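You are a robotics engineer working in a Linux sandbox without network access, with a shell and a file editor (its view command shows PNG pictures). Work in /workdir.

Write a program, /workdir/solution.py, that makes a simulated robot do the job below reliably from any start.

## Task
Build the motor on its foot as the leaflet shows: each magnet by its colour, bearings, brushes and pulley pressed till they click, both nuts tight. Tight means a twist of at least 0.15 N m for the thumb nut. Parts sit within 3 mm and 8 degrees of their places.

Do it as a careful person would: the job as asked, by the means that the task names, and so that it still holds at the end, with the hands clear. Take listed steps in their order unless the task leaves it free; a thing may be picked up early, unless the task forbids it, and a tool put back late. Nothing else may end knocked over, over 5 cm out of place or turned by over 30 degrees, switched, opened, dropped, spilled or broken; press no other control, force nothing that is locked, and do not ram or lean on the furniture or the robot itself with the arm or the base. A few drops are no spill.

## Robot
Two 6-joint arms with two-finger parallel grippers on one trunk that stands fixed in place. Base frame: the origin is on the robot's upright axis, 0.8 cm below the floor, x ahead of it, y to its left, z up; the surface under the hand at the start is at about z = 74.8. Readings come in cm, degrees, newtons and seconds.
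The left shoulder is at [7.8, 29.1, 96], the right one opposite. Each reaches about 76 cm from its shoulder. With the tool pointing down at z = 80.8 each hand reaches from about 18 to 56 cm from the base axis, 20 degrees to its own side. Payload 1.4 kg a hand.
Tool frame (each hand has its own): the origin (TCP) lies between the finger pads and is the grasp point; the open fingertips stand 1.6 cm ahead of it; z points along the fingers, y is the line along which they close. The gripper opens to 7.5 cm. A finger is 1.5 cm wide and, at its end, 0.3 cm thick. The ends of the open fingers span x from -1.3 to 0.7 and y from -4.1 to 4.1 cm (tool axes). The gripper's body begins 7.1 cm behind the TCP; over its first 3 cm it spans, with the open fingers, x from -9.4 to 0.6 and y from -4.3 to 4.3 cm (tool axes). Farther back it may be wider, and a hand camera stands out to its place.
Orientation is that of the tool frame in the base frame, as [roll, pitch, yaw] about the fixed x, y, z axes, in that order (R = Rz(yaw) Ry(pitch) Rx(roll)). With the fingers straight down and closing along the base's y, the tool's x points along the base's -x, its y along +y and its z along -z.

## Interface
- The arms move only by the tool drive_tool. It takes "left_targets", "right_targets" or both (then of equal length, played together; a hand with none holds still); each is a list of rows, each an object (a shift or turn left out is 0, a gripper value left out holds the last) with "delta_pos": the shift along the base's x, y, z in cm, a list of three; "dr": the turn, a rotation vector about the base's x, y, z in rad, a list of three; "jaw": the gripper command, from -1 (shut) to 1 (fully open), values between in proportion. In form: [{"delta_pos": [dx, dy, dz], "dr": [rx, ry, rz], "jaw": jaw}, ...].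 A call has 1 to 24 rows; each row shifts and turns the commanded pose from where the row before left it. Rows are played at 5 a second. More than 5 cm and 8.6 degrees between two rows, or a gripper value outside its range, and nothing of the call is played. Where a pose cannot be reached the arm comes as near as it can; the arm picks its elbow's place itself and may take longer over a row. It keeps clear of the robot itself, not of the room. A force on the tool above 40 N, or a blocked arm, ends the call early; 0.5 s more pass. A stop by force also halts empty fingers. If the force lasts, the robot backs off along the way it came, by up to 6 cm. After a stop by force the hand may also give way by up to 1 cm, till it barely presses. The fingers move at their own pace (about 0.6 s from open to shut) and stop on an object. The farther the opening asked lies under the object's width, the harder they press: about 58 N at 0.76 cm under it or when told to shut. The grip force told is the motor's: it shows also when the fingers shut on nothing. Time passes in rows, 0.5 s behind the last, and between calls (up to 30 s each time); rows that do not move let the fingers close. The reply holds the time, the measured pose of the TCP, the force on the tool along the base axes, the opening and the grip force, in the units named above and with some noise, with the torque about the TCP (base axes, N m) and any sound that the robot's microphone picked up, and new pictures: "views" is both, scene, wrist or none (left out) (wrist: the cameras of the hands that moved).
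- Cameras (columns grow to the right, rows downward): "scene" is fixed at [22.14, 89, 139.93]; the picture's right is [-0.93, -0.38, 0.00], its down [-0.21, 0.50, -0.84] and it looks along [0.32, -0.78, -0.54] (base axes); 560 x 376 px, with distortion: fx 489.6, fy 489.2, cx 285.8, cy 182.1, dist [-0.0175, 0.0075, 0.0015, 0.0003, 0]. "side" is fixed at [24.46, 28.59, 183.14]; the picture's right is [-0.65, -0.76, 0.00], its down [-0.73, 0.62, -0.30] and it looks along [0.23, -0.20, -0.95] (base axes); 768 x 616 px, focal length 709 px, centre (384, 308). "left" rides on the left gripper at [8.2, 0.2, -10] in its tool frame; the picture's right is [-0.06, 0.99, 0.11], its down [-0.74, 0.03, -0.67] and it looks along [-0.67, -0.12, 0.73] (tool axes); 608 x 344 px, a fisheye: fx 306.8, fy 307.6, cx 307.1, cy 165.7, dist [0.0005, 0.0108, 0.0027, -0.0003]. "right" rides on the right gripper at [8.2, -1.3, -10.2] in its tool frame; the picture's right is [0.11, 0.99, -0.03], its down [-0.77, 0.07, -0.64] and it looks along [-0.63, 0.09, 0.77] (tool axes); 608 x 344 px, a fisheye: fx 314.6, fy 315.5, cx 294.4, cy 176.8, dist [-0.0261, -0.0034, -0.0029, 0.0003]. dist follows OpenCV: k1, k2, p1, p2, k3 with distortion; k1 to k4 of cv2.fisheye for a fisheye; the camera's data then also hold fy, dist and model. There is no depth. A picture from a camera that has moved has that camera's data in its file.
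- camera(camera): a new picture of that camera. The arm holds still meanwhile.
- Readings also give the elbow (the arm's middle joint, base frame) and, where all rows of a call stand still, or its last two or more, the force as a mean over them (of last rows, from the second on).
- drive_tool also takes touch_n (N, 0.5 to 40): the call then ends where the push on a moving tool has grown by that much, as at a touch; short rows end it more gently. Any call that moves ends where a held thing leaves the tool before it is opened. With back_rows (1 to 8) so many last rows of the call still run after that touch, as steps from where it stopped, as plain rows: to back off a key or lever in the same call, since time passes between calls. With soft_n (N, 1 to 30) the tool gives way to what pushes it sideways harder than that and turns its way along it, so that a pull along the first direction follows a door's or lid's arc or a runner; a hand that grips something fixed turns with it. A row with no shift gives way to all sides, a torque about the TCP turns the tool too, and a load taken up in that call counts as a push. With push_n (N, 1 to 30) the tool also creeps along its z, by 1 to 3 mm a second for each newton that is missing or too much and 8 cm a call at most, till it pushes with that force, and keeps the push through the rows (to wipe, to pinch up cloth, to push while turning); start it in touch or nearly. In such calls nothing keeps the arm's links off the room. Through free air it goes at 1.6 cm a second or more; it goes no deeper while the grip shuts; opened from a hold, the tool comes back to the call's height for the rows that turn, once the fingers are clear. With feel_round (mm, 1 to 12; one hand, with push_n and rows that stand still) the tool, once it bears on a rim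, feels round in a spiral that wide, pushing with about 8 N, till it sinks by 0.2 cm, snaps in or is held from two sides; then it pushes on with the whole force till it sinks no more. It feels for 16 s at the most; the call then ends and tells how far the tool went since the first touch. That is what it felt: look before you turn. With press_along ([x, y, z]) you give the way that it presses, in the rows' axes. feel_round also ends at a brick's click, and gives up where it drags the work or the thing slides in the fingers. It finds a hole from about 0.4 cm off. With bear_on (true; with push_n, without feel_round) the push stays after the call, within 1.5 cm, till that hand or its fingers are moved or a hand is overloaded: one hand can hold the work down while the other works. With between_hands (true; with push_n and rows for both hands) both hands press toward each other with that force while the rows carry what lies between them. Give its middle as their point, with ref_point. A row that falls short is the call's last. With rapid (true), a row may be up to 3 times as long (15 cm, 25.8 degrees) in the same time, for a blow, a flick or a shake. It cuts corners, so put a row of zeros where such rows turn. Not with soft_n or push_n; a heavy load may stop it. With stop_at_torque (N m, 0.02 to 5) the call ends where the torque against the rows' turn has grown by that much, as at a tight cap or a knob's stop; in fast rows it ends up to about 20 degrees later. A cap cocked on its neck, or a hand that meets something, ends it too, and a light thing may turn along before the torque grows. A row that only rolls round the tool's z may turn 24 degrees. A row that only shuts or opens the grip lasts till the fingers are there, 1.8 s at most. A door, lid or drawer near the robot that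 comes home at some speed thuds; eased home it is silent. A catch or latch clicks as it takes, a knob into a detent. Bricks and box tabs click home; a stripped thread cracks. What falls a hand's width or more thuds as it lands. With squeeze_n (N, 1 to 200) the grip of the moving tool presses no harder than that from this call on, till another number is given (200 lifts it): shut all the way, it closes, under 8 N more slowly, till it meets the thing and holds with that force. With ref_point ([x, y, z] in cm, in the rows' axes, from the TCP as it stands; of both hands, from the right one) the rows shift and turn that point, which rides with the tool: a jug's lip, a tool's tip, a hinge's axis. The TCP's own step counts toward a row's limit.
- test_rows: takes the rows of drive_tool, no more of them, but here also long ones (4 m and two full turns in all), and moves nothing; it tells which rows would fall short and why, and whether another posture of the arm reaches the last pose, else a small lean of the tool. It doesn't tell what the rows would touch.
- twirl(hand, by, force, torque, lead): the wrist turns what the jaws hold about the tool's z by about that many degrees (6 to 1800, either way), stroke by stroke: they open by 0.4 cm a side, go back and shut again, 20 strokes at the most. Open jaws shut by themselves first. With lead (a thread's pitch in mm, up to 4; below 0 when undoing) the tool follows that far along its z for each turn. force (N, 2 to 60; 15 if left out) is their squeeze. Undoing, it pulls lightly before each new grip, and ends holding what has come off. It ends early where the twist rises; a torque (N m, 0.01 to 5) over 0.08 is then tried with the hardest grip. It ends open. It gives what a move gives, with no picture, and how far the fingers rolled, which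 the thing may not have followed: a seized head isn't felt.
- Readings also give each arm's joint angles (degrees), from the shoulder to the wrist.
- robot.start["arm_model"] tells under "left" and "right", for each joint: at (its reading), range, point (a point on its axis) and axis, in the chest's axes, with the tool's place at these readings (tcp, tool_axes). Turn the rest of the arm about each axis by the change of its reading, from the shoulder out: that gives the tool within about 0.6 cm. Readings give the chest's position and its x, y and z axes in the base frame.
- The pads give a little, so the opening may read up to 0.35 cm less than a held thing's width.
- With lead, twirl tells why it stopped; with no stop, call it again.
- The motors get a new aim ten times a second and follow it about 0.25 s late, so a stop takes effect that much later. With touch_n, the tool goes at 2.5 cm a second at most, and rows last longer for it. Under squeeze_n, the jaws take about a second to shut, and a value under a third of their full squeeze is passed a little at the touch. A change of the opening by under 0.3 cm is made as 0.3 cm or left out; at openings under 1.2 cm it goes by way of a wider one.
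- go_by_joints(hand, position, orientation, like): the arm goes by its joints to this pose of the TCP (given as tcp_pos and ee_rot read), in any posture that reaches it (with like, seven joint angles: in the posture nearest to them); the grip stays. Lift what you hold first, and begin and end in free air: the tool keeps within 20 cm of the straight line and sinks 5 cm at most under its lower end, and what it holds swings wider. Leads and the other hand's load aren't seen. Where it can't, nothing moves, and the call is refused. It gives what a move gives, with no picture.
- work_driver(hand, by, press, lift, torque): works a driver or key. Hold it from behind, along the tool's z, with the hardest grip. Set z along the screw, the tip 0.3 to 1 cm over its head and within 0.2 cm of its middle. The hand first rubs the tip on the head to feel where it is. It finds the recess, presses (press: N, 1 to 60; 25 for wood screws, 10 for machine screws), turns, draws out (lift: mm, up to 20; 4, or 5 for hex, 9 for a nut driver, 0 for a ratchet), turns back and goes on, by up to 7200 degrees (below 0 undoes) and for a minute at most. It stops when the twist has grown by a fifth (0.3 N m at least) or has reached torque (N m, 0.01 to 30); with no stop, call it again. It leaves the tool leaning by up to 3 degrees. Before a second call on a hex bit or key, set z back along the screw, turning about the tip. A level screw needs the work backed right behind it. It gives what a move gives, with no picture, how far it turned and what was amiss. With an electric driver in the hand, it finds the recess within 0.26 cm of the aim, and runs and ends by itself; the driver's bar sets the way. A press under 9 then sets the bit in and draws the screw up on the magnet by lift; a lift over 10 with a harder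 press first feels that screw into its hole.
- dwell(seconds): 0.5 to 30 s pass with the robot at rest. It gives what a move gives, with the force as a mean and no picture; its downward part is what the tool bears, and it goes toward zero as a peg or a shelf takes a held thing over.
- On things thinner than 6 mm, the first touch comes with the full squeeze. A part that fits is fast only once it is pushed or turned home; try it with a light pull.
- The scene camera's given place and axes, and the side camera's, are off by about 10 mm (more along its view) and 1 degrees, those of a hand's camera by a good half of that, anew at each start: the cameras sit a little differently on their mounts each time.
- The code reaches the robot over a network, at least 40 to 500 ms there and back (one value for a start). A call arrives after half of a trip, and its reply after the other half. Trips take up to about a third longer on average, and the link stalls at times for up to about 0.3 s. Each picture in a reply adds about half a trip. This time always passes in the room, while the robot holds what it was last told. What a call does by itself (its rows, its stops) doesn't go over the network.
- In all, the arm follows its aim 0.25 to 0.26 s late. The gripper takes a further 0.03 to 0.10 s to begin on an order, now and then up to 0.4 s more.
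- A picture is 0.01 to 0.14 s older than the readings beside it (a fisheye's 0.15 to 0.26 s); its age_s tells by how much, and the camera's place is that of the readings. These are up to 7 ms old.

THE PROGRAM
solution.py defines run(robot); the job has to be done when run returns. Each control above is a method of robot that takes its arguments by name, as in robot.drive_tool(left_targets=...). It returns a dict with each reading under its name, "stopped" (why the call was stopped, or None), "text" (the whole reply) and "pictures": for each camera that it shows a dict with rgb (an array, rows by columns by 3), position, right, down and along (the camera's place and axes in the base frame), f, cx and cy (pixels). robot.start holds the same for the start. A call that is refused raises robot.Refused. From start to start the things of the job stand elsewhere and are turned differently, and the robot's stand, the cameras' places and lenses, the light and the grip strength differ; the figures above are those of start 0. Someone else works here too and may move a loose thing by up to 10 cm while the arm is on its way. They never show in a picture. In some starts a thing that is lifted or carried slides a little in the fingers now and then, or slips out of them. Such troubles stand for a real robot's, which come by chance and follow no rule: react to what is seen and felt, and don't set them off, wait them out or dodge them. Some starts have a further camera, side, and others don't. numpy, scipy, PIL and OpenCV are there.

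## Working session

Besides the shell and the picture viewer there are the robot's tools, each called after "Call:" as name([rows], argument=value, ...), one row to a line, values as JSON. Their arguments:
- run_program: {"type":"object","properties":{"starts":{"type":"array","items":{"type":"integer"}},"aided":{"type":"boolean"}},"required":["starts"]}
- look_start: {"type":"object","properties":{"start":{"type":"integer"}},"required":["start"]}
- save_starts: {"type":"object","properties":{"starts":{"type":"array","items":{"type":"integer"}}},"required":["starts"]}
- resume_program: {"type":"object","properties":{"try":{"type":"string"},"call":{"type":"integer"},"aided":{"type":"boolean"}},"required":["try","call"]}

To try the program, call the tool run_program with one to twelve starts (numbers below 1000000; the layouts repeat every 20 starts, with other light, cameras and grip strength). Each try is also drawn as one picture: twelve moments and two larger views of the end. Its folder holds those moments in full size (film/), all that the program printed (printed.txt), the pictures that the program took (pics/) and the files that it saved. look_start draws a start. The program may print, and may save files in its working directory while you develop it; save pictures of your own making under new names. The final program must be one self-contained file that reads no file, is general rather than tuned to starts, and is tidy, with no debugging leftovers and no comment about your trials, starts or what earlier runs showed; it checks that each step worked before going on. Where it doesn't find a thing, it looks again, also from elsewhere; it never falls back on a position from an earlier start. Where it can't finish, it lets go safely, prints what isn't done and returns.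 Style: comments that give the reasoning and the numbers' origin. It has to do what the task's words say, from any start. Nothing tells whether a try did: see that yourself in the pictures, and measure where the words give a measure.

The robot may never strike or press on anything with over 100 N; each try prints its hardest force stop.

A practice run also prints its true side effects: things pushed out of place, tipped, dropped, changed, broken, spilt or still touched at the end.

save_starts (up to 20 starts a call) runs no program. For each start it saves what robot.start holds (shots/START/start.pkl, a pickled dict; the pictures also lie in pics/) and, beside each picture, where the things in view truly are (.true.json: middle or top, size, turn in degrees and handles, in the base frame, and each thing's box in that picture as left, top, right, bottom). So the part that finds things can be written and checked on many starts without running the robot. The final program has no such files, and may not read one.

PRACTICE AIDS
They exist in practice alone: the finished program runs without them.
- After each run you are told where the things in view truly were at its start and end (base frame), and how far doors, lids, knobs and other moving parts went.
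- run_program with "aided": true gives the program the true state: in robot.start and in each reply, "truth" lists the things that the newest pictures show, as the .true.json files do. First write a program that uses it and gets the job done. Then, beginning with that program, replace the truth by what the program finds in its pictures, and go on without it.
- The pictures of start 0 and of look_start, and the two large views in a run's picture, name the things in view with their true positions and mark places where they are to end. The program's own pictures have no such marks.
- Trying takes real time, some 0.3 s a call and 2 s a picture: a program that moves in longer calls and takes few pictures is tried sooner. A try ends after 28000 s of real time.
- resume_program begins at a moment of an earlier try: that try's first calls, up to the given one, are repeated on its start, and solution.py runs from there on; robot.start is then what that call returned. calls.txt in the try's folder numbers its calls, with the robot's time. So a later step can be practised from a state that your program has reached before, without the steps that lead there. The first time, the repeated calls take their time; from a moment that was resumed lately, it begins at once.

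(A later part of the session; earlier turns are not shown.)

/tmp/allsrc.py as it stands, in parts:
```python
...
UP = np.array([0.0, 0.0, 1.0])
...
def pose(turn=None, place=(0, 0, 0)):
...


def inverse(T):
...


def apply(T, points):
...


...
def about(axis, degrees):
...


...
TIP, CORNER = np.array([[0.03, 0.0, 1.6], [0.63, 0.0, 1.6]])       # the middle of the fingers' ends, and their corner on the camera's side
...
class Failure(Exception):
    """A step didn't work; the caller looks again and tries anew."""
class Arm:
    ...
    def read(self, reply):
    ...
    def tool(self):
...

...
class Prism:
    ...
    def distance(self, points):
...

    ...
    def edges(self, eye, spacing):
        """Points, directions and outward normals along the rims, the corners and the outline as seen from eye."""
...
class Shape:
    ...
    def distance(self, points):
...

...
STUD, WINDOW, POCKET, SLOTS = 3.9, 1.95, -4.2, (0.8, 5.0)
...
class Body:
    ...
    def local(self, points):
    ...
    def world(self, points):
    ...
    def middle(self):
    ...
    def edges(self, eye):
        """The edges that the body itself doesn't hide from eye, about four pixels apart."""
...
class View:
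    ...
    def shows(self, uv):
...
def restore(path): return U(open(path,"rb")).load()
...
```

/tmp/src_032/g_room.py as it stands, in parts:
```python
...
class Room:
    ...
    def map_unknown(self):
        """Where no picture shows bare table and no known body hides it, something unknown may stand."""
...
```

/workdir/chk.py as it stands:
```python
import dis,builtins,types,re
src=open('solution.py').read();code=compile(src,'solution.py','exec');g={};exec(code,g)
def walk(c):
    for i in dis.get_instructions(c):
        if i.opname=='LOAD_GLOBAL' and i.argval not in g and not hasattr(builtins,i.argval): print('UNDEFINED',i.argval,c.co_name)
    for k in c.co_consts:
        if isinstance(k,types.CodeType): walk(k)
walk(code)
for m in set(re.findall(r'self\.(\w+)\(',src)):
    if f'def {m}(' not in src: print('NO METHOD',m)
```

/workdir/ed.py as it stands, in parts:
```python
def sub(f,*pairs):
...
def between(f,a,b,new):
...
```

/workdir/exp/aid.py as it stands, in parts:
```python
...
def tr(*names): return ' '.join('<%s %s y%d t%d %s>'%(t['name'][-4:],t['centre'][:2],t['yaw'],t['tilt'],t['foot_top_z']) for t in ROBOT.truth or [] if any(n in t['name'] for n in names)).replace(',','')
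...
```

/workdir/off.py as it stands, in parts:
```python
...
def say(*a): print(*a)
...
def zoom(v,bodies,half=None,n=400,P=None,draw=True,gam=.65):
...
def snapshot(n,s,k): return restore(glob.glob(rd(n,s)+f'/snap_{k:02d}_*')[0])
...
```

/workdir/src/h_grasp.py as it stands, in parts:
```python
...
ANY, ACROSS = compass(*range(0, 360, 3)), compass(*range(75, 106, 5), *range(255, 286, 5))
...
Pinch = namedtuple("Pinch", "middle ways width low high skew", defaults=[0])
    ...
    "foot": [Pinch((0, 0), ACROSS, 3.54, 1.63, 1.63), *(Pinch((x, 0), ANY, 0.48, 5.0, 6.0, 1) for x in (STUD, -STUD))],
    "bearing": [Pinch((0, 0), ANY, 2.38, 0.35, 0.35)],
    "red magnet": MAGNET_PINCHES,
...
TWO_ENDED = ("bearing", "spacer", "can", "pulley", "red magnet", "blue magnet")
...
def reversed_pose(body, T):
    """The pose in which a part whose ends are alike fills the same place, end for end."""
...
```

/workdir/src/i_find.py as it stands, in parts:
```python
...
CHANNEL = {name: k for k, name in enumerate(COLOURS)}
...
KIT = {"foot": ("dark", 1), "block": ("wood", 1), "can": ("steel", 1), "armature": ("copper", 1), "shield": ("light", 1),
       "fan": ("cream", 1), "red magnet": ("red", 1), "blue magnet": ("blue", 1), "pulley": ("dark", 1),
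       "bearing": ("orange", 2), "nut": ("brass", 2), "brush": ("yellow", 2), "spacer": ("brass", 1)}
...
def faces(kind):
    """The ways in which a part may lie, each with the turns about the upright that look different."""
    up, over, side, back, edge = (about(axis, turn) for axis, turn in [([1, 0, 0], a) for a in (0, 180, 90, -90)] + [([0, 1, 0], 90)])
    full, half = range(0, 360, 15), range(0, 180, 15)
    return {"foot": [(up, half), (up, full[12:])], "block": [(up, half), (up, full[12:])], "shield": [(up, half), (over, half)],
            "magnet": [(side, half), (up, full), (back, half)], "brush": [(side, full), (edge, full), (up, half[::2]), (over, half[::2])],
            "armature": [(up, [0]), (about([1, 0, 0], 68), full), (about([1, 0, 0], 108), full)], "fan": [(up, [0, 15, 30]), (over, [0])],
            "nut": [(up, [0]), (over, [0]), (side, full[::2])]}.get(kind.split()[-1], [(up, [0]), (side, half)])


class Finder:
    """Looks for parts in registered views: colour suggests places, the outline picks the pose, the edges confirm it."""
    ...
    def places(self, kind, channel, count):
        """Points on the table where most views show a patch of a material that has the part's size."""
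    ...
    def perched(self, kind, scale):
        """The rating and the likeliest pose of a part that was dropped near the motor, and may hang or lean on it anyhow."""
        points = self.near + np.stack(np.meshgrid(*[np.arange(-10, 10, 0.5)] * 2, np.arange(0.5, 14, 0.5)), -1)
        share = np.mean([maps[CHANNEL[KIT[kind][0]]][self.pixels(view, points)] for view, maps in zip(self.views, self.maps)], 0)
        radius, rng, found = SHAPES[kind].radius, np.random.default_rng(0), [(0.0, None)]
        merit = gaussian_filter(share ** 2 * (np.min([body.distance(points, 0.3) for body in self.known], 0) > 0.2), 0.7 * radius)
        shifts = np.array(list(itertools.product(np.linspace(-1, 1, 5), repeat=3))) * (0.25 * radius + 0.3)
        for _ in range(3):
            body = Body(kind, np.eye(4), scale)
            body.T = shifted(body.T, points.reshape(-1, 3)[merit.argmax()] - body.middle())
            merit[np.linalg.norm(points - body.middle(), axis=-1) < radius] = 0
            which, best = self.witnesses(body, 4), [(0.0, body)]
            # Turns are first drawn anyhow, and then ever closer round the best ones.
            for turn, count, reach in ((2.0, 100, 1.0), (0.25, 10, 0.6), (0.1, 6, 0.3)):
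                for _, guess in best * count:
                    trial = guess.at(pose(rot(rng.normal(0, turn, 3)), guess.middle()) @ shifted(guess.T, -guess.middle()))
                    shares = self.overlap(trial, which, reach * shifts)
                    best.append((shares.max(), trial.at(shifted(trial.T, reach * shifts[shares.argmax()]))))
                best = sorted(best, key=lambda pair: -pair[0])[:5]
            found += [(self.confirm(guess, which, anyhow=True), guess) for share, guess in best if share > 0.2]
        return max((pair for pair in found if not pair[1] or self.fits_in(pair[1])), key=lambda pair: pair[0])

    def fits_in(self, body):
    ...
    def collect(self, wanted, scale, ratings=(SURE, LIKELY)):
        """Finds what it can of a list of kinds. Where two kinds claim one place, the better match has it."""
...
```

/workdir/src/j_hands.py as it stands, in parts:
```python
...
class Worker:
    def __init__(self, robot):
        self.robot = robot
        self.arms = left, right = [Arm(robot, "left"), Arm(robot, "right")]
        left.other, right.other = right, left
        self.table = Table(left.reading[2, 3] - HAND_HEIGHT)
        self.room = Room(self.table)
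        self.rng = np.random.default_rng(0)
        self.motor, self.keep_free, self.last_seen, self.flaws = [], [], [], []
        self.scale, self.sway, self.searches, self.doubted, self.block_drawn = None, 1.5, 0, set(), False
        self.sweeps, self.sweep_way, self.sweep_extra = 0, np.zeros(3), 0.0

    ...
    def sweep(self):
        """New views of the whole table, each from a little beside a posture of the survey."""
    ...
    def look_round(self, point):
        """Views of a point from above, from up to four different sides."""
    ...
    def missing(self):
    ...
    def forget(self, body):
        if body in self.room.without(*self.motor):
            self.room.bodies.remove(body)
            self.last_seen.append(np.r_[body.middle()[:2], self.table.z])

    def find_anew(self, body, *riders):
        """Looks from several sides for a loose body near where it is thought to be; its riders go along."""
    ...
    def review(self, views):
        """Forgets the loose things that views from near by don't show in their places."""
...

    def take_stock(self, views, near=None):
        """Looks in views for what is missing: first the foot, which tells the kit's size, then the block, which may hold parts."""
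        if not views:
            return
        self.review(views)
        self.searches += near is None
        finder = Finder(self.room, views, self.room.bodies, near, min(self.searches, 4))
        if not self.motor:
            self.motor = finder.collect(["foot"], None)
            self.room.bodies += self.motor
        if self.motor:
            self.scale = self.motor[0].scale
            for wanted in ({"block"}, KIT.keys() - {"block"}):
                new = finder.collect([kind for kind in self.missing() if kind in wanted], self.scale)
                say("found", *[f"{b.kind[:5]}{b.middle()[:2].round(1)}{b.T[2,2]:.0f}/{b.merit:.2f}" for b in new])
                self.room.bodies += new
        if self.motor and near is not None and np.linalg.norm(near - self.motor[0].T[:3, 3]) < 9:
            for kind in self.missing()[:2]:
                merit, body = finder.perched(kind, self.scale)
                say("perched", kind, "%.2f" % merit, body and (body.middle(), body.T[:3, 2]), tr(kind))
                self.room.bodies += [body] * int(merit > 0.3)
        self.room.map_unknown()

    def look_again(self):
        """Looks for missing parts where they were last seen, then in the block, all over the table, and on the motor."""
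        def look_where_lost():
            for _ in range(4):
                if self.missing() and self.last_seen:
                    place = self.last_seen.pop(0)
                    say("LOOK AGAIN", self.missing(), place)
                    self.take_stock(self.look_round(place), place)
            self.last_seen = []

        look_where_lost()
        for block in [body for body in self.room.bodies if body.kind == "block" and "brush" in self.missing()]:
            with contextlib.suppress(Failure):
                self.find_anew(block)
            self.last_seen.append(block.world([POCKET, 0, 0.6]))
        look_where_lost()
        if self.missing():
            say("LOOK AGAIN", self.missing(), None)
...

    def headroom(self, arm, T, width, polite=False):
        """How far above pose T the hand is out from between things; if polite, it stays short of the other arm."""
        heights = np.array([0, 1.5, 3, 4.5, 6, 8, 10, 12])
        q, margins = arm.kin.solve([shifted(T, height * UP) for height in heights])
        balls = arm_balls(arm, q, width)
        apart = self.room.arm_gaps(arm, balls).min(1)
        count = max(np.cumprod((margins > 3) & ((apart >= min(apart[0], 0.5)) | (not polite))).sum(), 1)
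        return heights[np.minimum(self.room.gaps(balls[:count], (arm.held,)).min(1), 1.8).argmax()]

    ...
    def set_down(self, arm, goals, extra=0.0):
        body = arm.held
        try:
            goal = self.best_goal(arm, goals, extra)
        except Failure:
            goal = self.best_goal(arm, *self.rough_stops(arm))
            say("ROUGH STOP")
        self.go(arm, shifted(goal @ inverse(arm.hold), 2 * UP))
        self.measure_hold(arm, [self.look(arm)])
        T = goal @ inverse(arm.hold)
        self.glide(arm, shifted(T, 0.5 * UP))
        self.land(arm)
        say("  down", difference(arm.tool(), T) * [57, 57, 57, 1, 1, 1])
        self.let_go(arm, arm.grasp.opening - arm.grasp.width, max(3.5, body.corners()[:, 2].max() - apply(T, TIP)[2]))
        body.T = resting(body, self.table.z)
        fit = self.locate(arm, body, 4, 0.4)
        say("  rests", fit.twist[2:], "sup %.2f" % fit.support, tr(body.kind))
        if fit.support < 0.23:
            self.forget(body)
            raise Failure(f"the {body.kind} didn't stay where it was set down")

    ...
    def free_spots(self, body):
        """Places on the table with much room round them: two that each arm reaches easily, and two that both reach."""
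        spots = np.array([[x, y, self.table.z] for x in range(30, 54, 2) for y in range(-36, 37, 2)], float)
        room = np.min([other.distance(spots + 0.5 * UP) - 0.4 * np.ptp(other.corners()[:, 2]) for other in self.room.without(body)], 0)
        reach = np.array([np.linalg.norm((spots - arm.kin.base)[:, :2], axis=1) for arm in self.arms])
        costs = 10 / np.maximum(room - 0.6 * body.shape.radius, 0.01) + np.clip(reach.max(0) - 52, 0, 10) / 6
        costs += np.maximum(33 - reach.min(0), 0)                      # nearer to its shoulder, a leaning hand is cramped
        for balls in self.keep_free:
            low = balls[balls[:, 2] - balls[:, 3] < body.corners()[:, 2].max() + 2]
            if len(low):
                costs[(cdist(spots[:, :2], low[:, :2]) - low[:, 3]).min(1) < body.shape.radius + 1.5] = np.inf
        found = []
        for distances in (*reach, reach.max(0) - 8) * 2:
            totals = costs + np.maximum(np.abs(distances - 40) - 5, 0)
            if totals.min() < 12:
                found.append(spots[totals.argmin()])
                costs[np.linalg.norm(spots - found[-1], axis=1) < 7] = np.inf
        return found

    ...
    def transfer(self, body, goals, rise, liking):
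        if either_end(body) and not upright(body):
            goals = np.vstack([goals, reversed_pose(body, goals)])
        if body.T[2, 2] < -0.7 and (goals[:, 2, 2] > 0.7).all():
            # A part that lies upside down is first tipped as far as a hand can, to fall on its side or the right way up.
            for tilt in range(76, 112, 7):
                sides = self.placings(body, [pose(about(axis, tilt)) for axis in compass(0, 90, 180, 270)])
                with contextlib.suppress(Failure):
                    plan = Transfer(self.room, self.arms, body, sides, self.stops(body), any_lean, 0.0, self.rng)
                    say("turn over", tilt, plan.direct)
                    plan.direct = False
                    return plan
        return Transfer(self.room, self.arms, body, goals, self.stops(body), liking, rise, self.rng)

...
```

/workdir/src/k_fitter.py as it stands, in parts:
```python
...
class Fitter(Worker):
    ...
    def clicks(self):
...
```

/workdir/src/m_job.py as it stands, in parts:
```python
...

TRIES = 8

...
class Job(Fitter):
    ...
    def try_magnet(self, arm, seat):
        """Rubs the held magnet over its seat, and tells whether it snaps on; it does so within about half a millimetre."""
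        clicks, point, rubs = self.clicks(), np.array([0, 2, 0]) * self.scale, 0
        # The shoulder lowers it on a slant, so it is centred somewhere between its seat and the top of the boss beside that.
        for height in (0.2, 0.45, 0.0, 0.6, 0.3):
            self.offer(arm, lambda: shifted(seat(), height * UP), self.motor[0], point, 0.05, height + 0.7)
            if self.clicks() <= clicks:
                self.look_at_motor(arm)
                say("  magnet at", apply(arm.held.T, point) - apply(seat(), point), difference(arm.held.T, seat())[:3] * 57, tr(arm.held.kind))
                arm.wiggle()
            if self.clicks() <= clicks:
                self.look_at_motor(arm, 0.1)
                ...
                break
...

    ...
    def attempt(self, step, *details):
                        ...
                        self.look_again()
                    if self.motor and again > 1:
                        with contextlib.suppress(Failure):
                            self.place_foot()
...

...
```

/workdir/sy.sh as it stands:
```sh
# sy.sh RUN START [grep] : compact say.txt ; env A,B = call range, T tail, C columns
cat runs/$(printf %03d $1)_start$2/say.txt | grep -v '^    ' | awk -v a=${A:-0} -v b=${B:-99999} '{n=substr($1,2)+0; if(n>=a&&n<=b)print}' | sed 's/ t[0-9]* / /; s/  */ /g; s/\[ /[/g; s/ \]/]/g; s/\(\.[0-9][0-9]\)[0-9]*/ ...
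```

View /tmp/a.png

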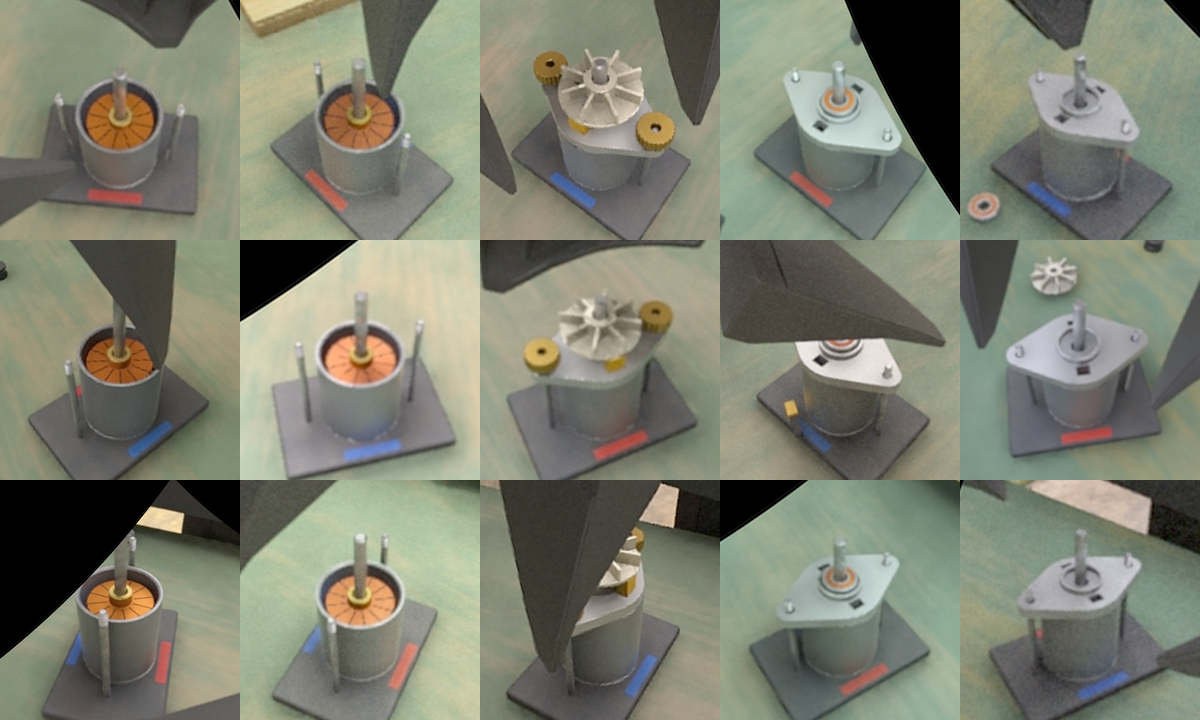

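```bash
cd /workdir && export OMP_NUM_THREADS=1; grep -A4 "^def snap" exp/aid.py | cut -c1-220; cat > t_.py <<'E'
from off import *
rows=[]
for s in (69,65):
    r=[]
    for k in (1,3):
        t=snapshot(36,s,k)
        V=[x for x in t if isinstance(x,list) and x and isinstance(x[0],View)][0];B=[x for x in t if isinstance(x,list) and x and isinstance(x[0],Body)][0]
        arm=V[0].arm;b=arm.held;f=[x for x in B if x.kind=='foot'][0]
        print(s,k,'tips over bottom',[round(float(b.local(apply(arm.tool(),p))[2]*b.scale),2) for p in (TIP,CORNER)],f.local(b.T[:3,3]))
        b.T=V[0].T@inverse(arm.mount)@arm.hold
        r+=[zoom(v,[b,f],half=2.5,n=290,draw=(k==1)) for v in V[:2]]
    rows.append(np.hstack(r))
cv2.imwrite('/tmp/a.png',np.vstack(rows))
E
python3 t_.py | head
```

```text
def snap(w,name):
    SN[0]+=1
    for v in w.views: v.floats=None
    with open(f"snap_{SN[0]:02d}_{name.replace(' ','')}.pkl","wb") as f: P(f).dump((w.views,w.room.bodies,[(a.held,a.hold) for a in w.arms]))

69 1 tips over bottom [-0.45, -0.44] [0.09 0.22 2.81]
69 3 tips over bottom [-0.32, -0.32] [0.16 0.28 2.79]
65 1 tips over bottom [-0.13, -0.2] [-0.12 -0.14  2.61]
65 3 tips over bottom [-0.25, -0.25] [-0.33 -0.23  2.8 ]
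```

View /tmp/a.png

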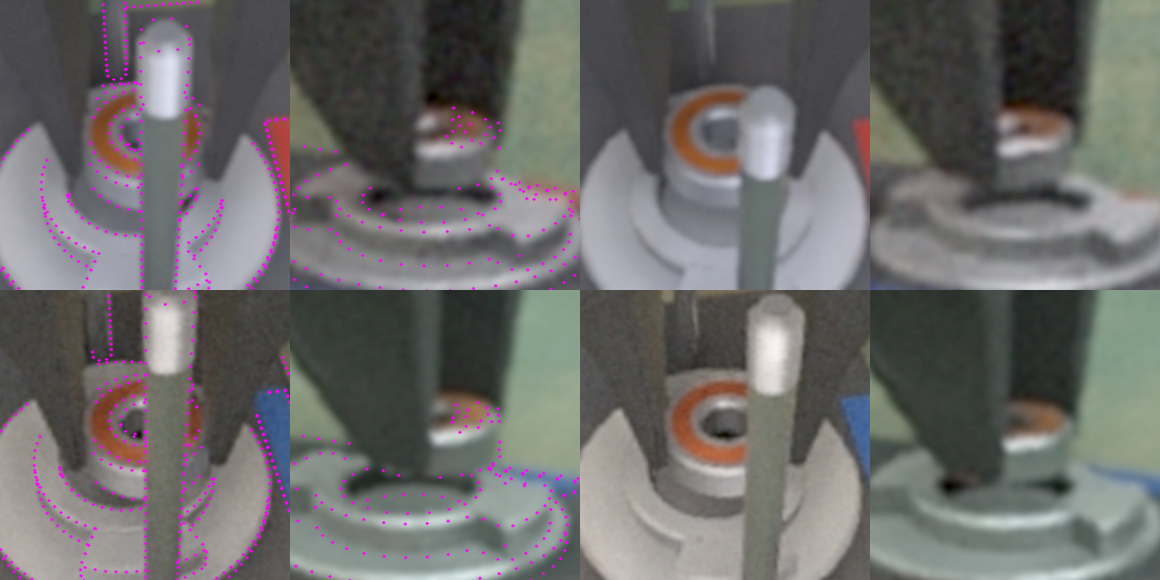

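```bash
cd /workdir && export OMP_NUM_THREADS=1; cat > t_.py <<'E'
from off import *
out=[]
for d in sorted(glob.glob('/workdir/runs/03[3-6]_*')):
    f=glob.glob(d+'/snap_01_bearing.pkl')
    if not f: continue
    V,B,H=restore(f[0]);b,h=[x for x in H if x[0]][0]
    t=open(d+'/say.txt').read().split('===== 2')[1].split('===== 3')[0]
    e=[l for l in t.split('\n') if ' enter ' in l]
    out.append((round(b.scale,2),round(float(apply(inverse(h),TIP)[2]),2),len(e),e[-1].split()[-1][:-1] or e[-1].split()[-2]))
print(' | '.join('%.2f %.2f %d %s'%o for o in sorted(out)))
E
python3 t_.py | head
```

```text
0.93 0.14 15 -0.16 | 0.93 0.38 1 -0.11 | 0.93 0.41 1 -0.19 | 0.93 0.44 1 -0.15 | 0.94 0.29 22 -0.12 | 0.94 0.40 1 -0.11 | 0.96 0.35 1 -0.16 | 0.96 0.44 1 -0.3 | 0.98 0.19 1 -0.11 | 0.98 0.41 1 -0.28 | 0.99 0.36 1 -0.13 | 0.99 0.36 1 -0.27 | 0.99 0.37 1 -0.15 | 0.99 0.46 1 -0.33 | 0.99 0.51 1 -0.15 | 1.00 0.35 1 -0.2 | 1.00 0.37 1 -0.15 | 1.00 0.38 1 -0.25 | 1.00 0.39 1 -0.1 | 1.00 0.40 1 -0.25 | 1.00 0.73 1 -0.35 | 1.01 0.31 1 -0.17 | 1.01 0.34 1 -0.21 | 1.01 0.36 1 -0.22 | 1.02 0.29 5 -0.13 | 1.02 0.35 1 -0.25 | 1.02 0.45 1 -0.12 | 1.02 0.46 1 -0.12 | 1.02 0.52 1 -0.3 | 1.04 0.46 1 -0.3 | 1.04 0.53 1 -0.15 | 1.05 0.45 1 -0.17 | 1.06 0.39 1 -0.23 | 1.06 0.43 1 -0.21 | 1.06 0.45 1 -0.23 | 1.06 0.45 1 -0.27
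```

```bash
cd /workdir && export OMP_NUM_THREADS=1; for s in 60 61 62 63 65 66 68; do echo "S$s $(T=400 sh sy.sh 36 $s 'drag|motor at|===== 2' | awk '/=====/{exit} {print}' | sed 's/^#[0-9]* //; s/ sup.*//; s/ w .*//; s/dragged \[[^]]*\] \[[^ ]* [^ ]* [^ ]*/(/' | tr '\n' '|' | cut -c1-330)"; done; A=449 T=100 C=150 sh sy.sh 36 62 | sed 's/ <foot.*//' | grep -v "found *$\|refit" | head -14
```

```text
S60 drag 12.9 [44.71 2.52] [35.5 .] -120|motor at [56.23 5.65] -121|drag 12.3 [47.21 2.51] [40. .] -120|( 1.81 .82 .35]|( -.4 -.39 .16]|motor at [40.18 -.45] -129|drag 2.1 [37.58 -1.87] [35.5 -3.] -165|( 1.42 .72 .08]|( -.01 .08 .07]|motor at [35.63 -3.] -166|
S61 drag 4.7 [48.9 -4.11] [35.5 -3.] 180|( 1.59 -.92 .12]|( -.24 .04 .06]|motor at [35.27 -3.29] -175|
S62 drag 5.8 [43.73 .7] [35.5 6.] 180|( 2.12 -.99 .36]|( -.22 .25 .35]|motor at [35.64 5.62] 178|
S63 drag 11.0 [39.5 9.49] [35.5 .] 0|( 1.47 3.49 .64]|( -.18 .54 .74]|motor at [35.62 1.13] 4|
S65 drag 6.7 [45.65 -3.77] [35.5 .] 180|( 1.24 -.66 .37]|( .03 -.18 .28]|motor at [35.62 -.58] 179|
S66 drag 3.7 [43.54 5.91] [37.5 .] 180|( 1.85 .59 .27]|( -.12 .05 .23]|motor at [37.8 .49] -170|
S68 drag 7.7 [50.41 -1.14] [35.5 .] -120|( 2.14 .04 .24]|( -.15 .06 .22]|motor at [36.91 -5.44] 153|drag 1.4 [36.13 -2.42] [35.5 .] -180|( 1.12 -1.36 .13]|( .09 -. .12]|motor at [35.64 -.08] 180|
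#449 TEXT ['stopped in row 6 (left hand): the held thing left the tool; the commanded pose is now the measured one'] ['stopped in row 6 (left hand)']
#449 FAILURE the blue magnet slipped out ['fit_magnet', 'bring', 'bring', 'fetch', 'set_down', 'go', 'follow', 'play']
#462 motor at [35.61 5.65] 178 sup .49 size .99 1.00
#462 LOOK AGAIN ['blue magnet'] [39.47 -9.55 74.5]
#473 found blue [39.8 -3.6]0/.68
#473 drag 2.8 [35.55 5.85] [35.5 6.] 180 w .5 [] 4s
#473 fetch blue magnet hops 1 cost 10.0 2.1s
#475 pick blue magnet left lean 43 open 5.3 [-.01 .03 .03 .02] sup .55
#485 width 4.26 4.31 skew -0 moved [-.01 .01 .01 .03] sup .62
#486 FAILURE the blue magnet can't be set down as it is held ['fit_magnet', 'bring', 'bring', 'best_goal']
#489 weight .0 hold change [-.06 .35 -.05 .01 -. .] sup .61 94 [.23 .16 .21 1.22 .23 .37]
#491 down [.28 1.05 -. -.49 .05 .08]
#494 rests [.01 -.04 -. .01] sup .51 <gnet [47.1 18.0] y86 t90 [74.7 76.3]>
```

```bash
cd /workdir && export OMP_NUM_THREADS=1 && python3 - <<'E'
from ed import *
sub('src/h_grasp.py','"bearing": [Pinch((0, 0), ANY, 2.38, 0.35, 0.35)],','"bearing": [Pinch((0, 0), ANY, 2.38, 0.41, 0.41), Pinch((0, 0), ANY, 2.38, 0.5, 0.5, 1)],')
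sub('src/k_fitter.py','''        if self.clicks() <= clicks:
            raise Failure(f"the {body.kind} doesn't click")''','''        if self.clicks() <= clicks:
            if body.kind in TWO_ENDED and body.kind in self.last_seen:
                # Its ends look alike, but it only clicks one way up; and while it was lost it may have turned over.
                body.tried, body.T = True, reversed_pose(body, body.T)
            raise Failure(f"the {body.kind} doesn't click")''')
between('src/j_hands.py','    def take_stock','    def headroom','''    def take_stock(self, views, near=None):
        """Looks in views for what is missing: first the foot, which tells the kit's size, then the block, which may hold parts."""
        if not views:
            raise Failure("there is no room to look")
        self.review(views)
        self.searches += near is None
        finder = Finder(self.room, views, self.room.bodies, near, np.clip(self.searches, 1, 4))
        if not self.motor:
            self.motor = finder.collect(["foot"], None)
            self.room.bodies += self.motor
        if self.motor:
            self.scale = self.motor[0].scale
            for wanted in ({"block"}, KIT.keys() - {"block"}):
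                new = finder.collect([kind for kind in self.missing() if kind in wanted], self.scale)
                say("found", *[f"{b.kind[:5]}{b.middle()[:2].round(1)}{b.T[2,2]:.0f}/{b.merit:.2f}" for b in new])
                self.room.bodies += new
        self.room.map_unknown()
        return finder

    def look_for(self, kind, place):
        """Looks from close by for a missing part, which may also hang or lean on something there."""
        if kind not in self.missing() or not self.motor:
            return
        say("LOOK AGAIN", kind, self.missing(), place)
        with contextlib.suppress(Failure):
            finder = self.take_stock(self.look_round(place), place)
            if kind in self.missing() and kind != "block":
                self.room.bodies += finder.perched(kind, self.scale)
                self.room.map_unknown()

    def look_again(self):
        """Looks for missing parts where they were last seen, in the block, all over the table, and wherever their colour shows."""
        for kind, place in list(self.last_seen.items()):
            self.look_for(kind, place)
        for block in [body for body in self.room.bodies if body.kind == "block" and "brush" in self.missing()]:
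            with contextlib.suppress(Failure):
                self.find_anew(block)
            self.look_for("brush", block.world([POCKET, 0, 0.6]))
        if self.missing():
            say("LOOK AGAIN", self.missing(), None)
            finder = self.take_stock(self.sweep())
            for kind in dict.fromkeys(self.missing()):
                lost = [self.last_seen[kind], self.motor[0].T[:3, 3]] if kind in self.last_seen else []
                for place in finder.places(kind, CHANNEL[KIT[kind][0]], 2) + lost:
                    self.look_for(kind, place)

''')
sub('src/j_hands.py','''            self.last_seen.append(np.r_[body.middle()[:2], self.table.z])''','''            self.last_seen[body.kind] = np.r_[body.middle()[:2], self.table.z]''',
'''        self.motor, self.keep_free, self.last_seen, self.flaws = [], [], [], []''','''        self.motor, self.keep_free, self.bad_spots, self.flaws, self.last_seen = [], [], [], [], {}''',
'''        if fit.support < 0.23:
            self.forget(body)
            raise Failure(f"the {body.kind} didn't stay''','''        if fit.support < 0.3:
            self.bad_spots.append(body.middle())                   # something unseen may lie there
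            self.forget(body)
            raise Failure(f"the {body.kind} didn't stay''',
'''        for balls in self.keep_free:
            low =''','''        costs += sum(4 * (np.linalg.norm(spots - spot, axis=1) < 6) for spot in self.bad_spots[-2:])
        for balls in self.keep_free:
            low =''',
'for tilt in range(76, 112, 7):','for tilt in range(62, 112, 7):')
sub('src/i_find.py','''        """The rating and the likeliest pose of a part that was dropped near the motor, and may hang or lean on it anyhow."""''',
'''        """Looks for a dropped part that hangs or leans on something in any pose. Returns a list of one body or none."""''',
'''SHAPES[kind].radius, np.random.default_rng(0), [(0.0, None)]''','''SHAPES[kind].radius, np.random.default_rng(0), []''',
'''        return max((pair for pair in found if not pair[1] or self.fits_in(pair[1])), key=lambda pair: pair[0])
''','''        say("perched", kind, [("%.2f" % m, b.middle(), b.T[2, 2], self.fits_in(b), self.borne(b)) for m, b in sorted(found, key=lambda pair: -pair[0])[:1]], tr(kind))
        found.sort(key=lambda pair: -pair[0])
        return [body for merit, body in found if merit > 0.3 and self.fits_in(body) and self.borne(body)][:1]

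    def borne(self, body):
        rims = body.edges(body.middle() - 30 * UP)[0]
        return min(rims[:, 2].min() - self.table.z, *(other.distance(rims).min() for other in self.known)) < 0.6
''',
'''"shield": [(up, half), (over, half)],
            "magnet"''','''
            "shield": [(up, half), (over, half), (side @ about(UP, 31), full), (side @ about(UP, -31), full)],
            "magnet"''')
sub('src/m_job.py','TRIES = 8','TRIES = 12','''                    if self.motor and again > 1:
''','''                    # Till the shield holds the can, a finger beside a stud would push it, and the magnets off their seats.
                    if again > 1 and (0 < len(self.motor) < 3 or len(self.motor) > 8):
''')
E
sed -i 's/ *$//' src/i_find.py; grep -n "last_seen" src/*.py exp/aid.py exp/full.py mock.py | cut -c1-110; grep -h " rests " runs/03[3-6]*/say.txt | grep -o "sup [0-9.]*" | sort | uniq -c | head -14 | tr '\n' ' '; sed -n '/def map_unknown/,/def /p' src/g_room.py
```

```text
src/j_hands.py:20:        self.motor, self.keep_free, self.bad_spots, self.flaws, self.last_seen = [], [], [],
src/j_hands.py:85:            self.last_seen[body.kind] = np.r_[body.middle()[:2], self.table.z]
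src/j_hands.py:139:        for kind, place in list(self.last_seen.items()):
src/j_hands.py:149:                lost = [self.last_seen[kind], self.motor[0].T[:3, 3]] if kind in self.last_
src/k_fitter.py:210:            if body.kind in TWO_ENDED and body.kind in self.last_seen:
      1 sup 0.03       1 sup 0.09       2 sup 0.10       1 sup 0.11       1 sup 0.12       1 sup 0.14       1 sup 0.16       1 sup 0.18       1 sup 0.20       1 sup 0.24       3 sup 0.34       1 sup 0.35       1 sup 0.36       2 sup 0.38     def map_unknown(self):
        """Where no picture shows bare table and no known body hides it, something unknown may stand."""
        unseen = self.table.weight == 0
        cells = self.table.points(np.stack(np.meshgrid(*map(np.arange, MAP_SIZE)), -1))
        for body in self.bodies:
            self.accounted |= body.distance(cells + 0.5 * UP) < 1.5
        unseen &= ~self.accounted & ((cells[..., 0] > 40) | (np.abs(cells[..., 1]) > 58))
        unseen = cv2.morphologyEx(unseen.astype(np.uint8), cv2.MORPH_OPEN, disc(2 * GRID))
        self.open = (cv2.distanceTransform(1 - unseen, cv2.DIST_L2, 5) - cv2.distanceTransform(unseen, cv2.DIST_L2, 5)) / GRID + 0.5

    def without(self, *bodies):
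```

```bash
cd /workdir && ls && cat mk.sh mkall.sh && cat exp/cfg.py && cat exp/full.py && wc -l src/*.py
```

```text
cam.py
chk.py
ed.py
exp
mk.sh
mk2.sh
mkall.sh
mock.py
off.py
pics
runs
shots
solution.py
src
start0
sy.sh
t_.py
tr.py
ut.py
cat src/*.py exp/dev.py "$@" > solution.py; python3 chk.py
# mock many starts
printf '%s\n' "$@" | xargs -P2 -I{} sh -c 'OMP_NUM_THREADS=1 N=2000 python3 mock.py {} > /tmp/m{}.txt 2>&1'
for s in "$@"; do echo "S$s: $(grep -E "${G:-drag |make room|CRASH|NOROUTE|OUTLOOK|Error|FAIL|GAVE}" /tmp/m$s.txt | sed 's/^#[0-9]* t[0-9]* //; s/ <.*//; s/  */ /g' | cut -c1-${C:-130} | uniq | head -${T:-8} | tr '\n' '|') $(tail -2 /tmp/m$s.txt | head -1 | cut -d' ' -f1)"; done
RES={};LAST=99;TRIES=5

def main(r):
    S=int(os.getcwd().split('_start')[1].split('_')[0]);n,k0=RES.get(S,(0,-1)) if r.start['clock']>0 or 'mock' in os.getcwd() else (0,-1)
    w=resume(r,n,'%02d'%k0) if n else Job(r)
    for k,(name,*step) in enumerate(w.steps()):
        if k<=k0 or k>LAST: continue
        say('=====',k,name)
        if not w.attempt(*step): print('GAVE UP',name);break
        checkpoint('%02d'%k,w)
    w.withdraw()
    print('clicks',w.clicks(),w.flaws)
   152 src/a_geom.py
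    55 src/b_view.py
   223 src/c_arm.py
   244 src/d_shapes.py
   268 src/e_table.py
   179 src/f_fit.py
   137 src/g_room.py
   251 src/h_grasp.py
   264 src/i_find.py
    65 src/i_watch.py
   562 src/j_hands.py
   238 src/k_fitter.py
    94 src/l_drag.py
   358 src/m_job.py
  3090 total
```

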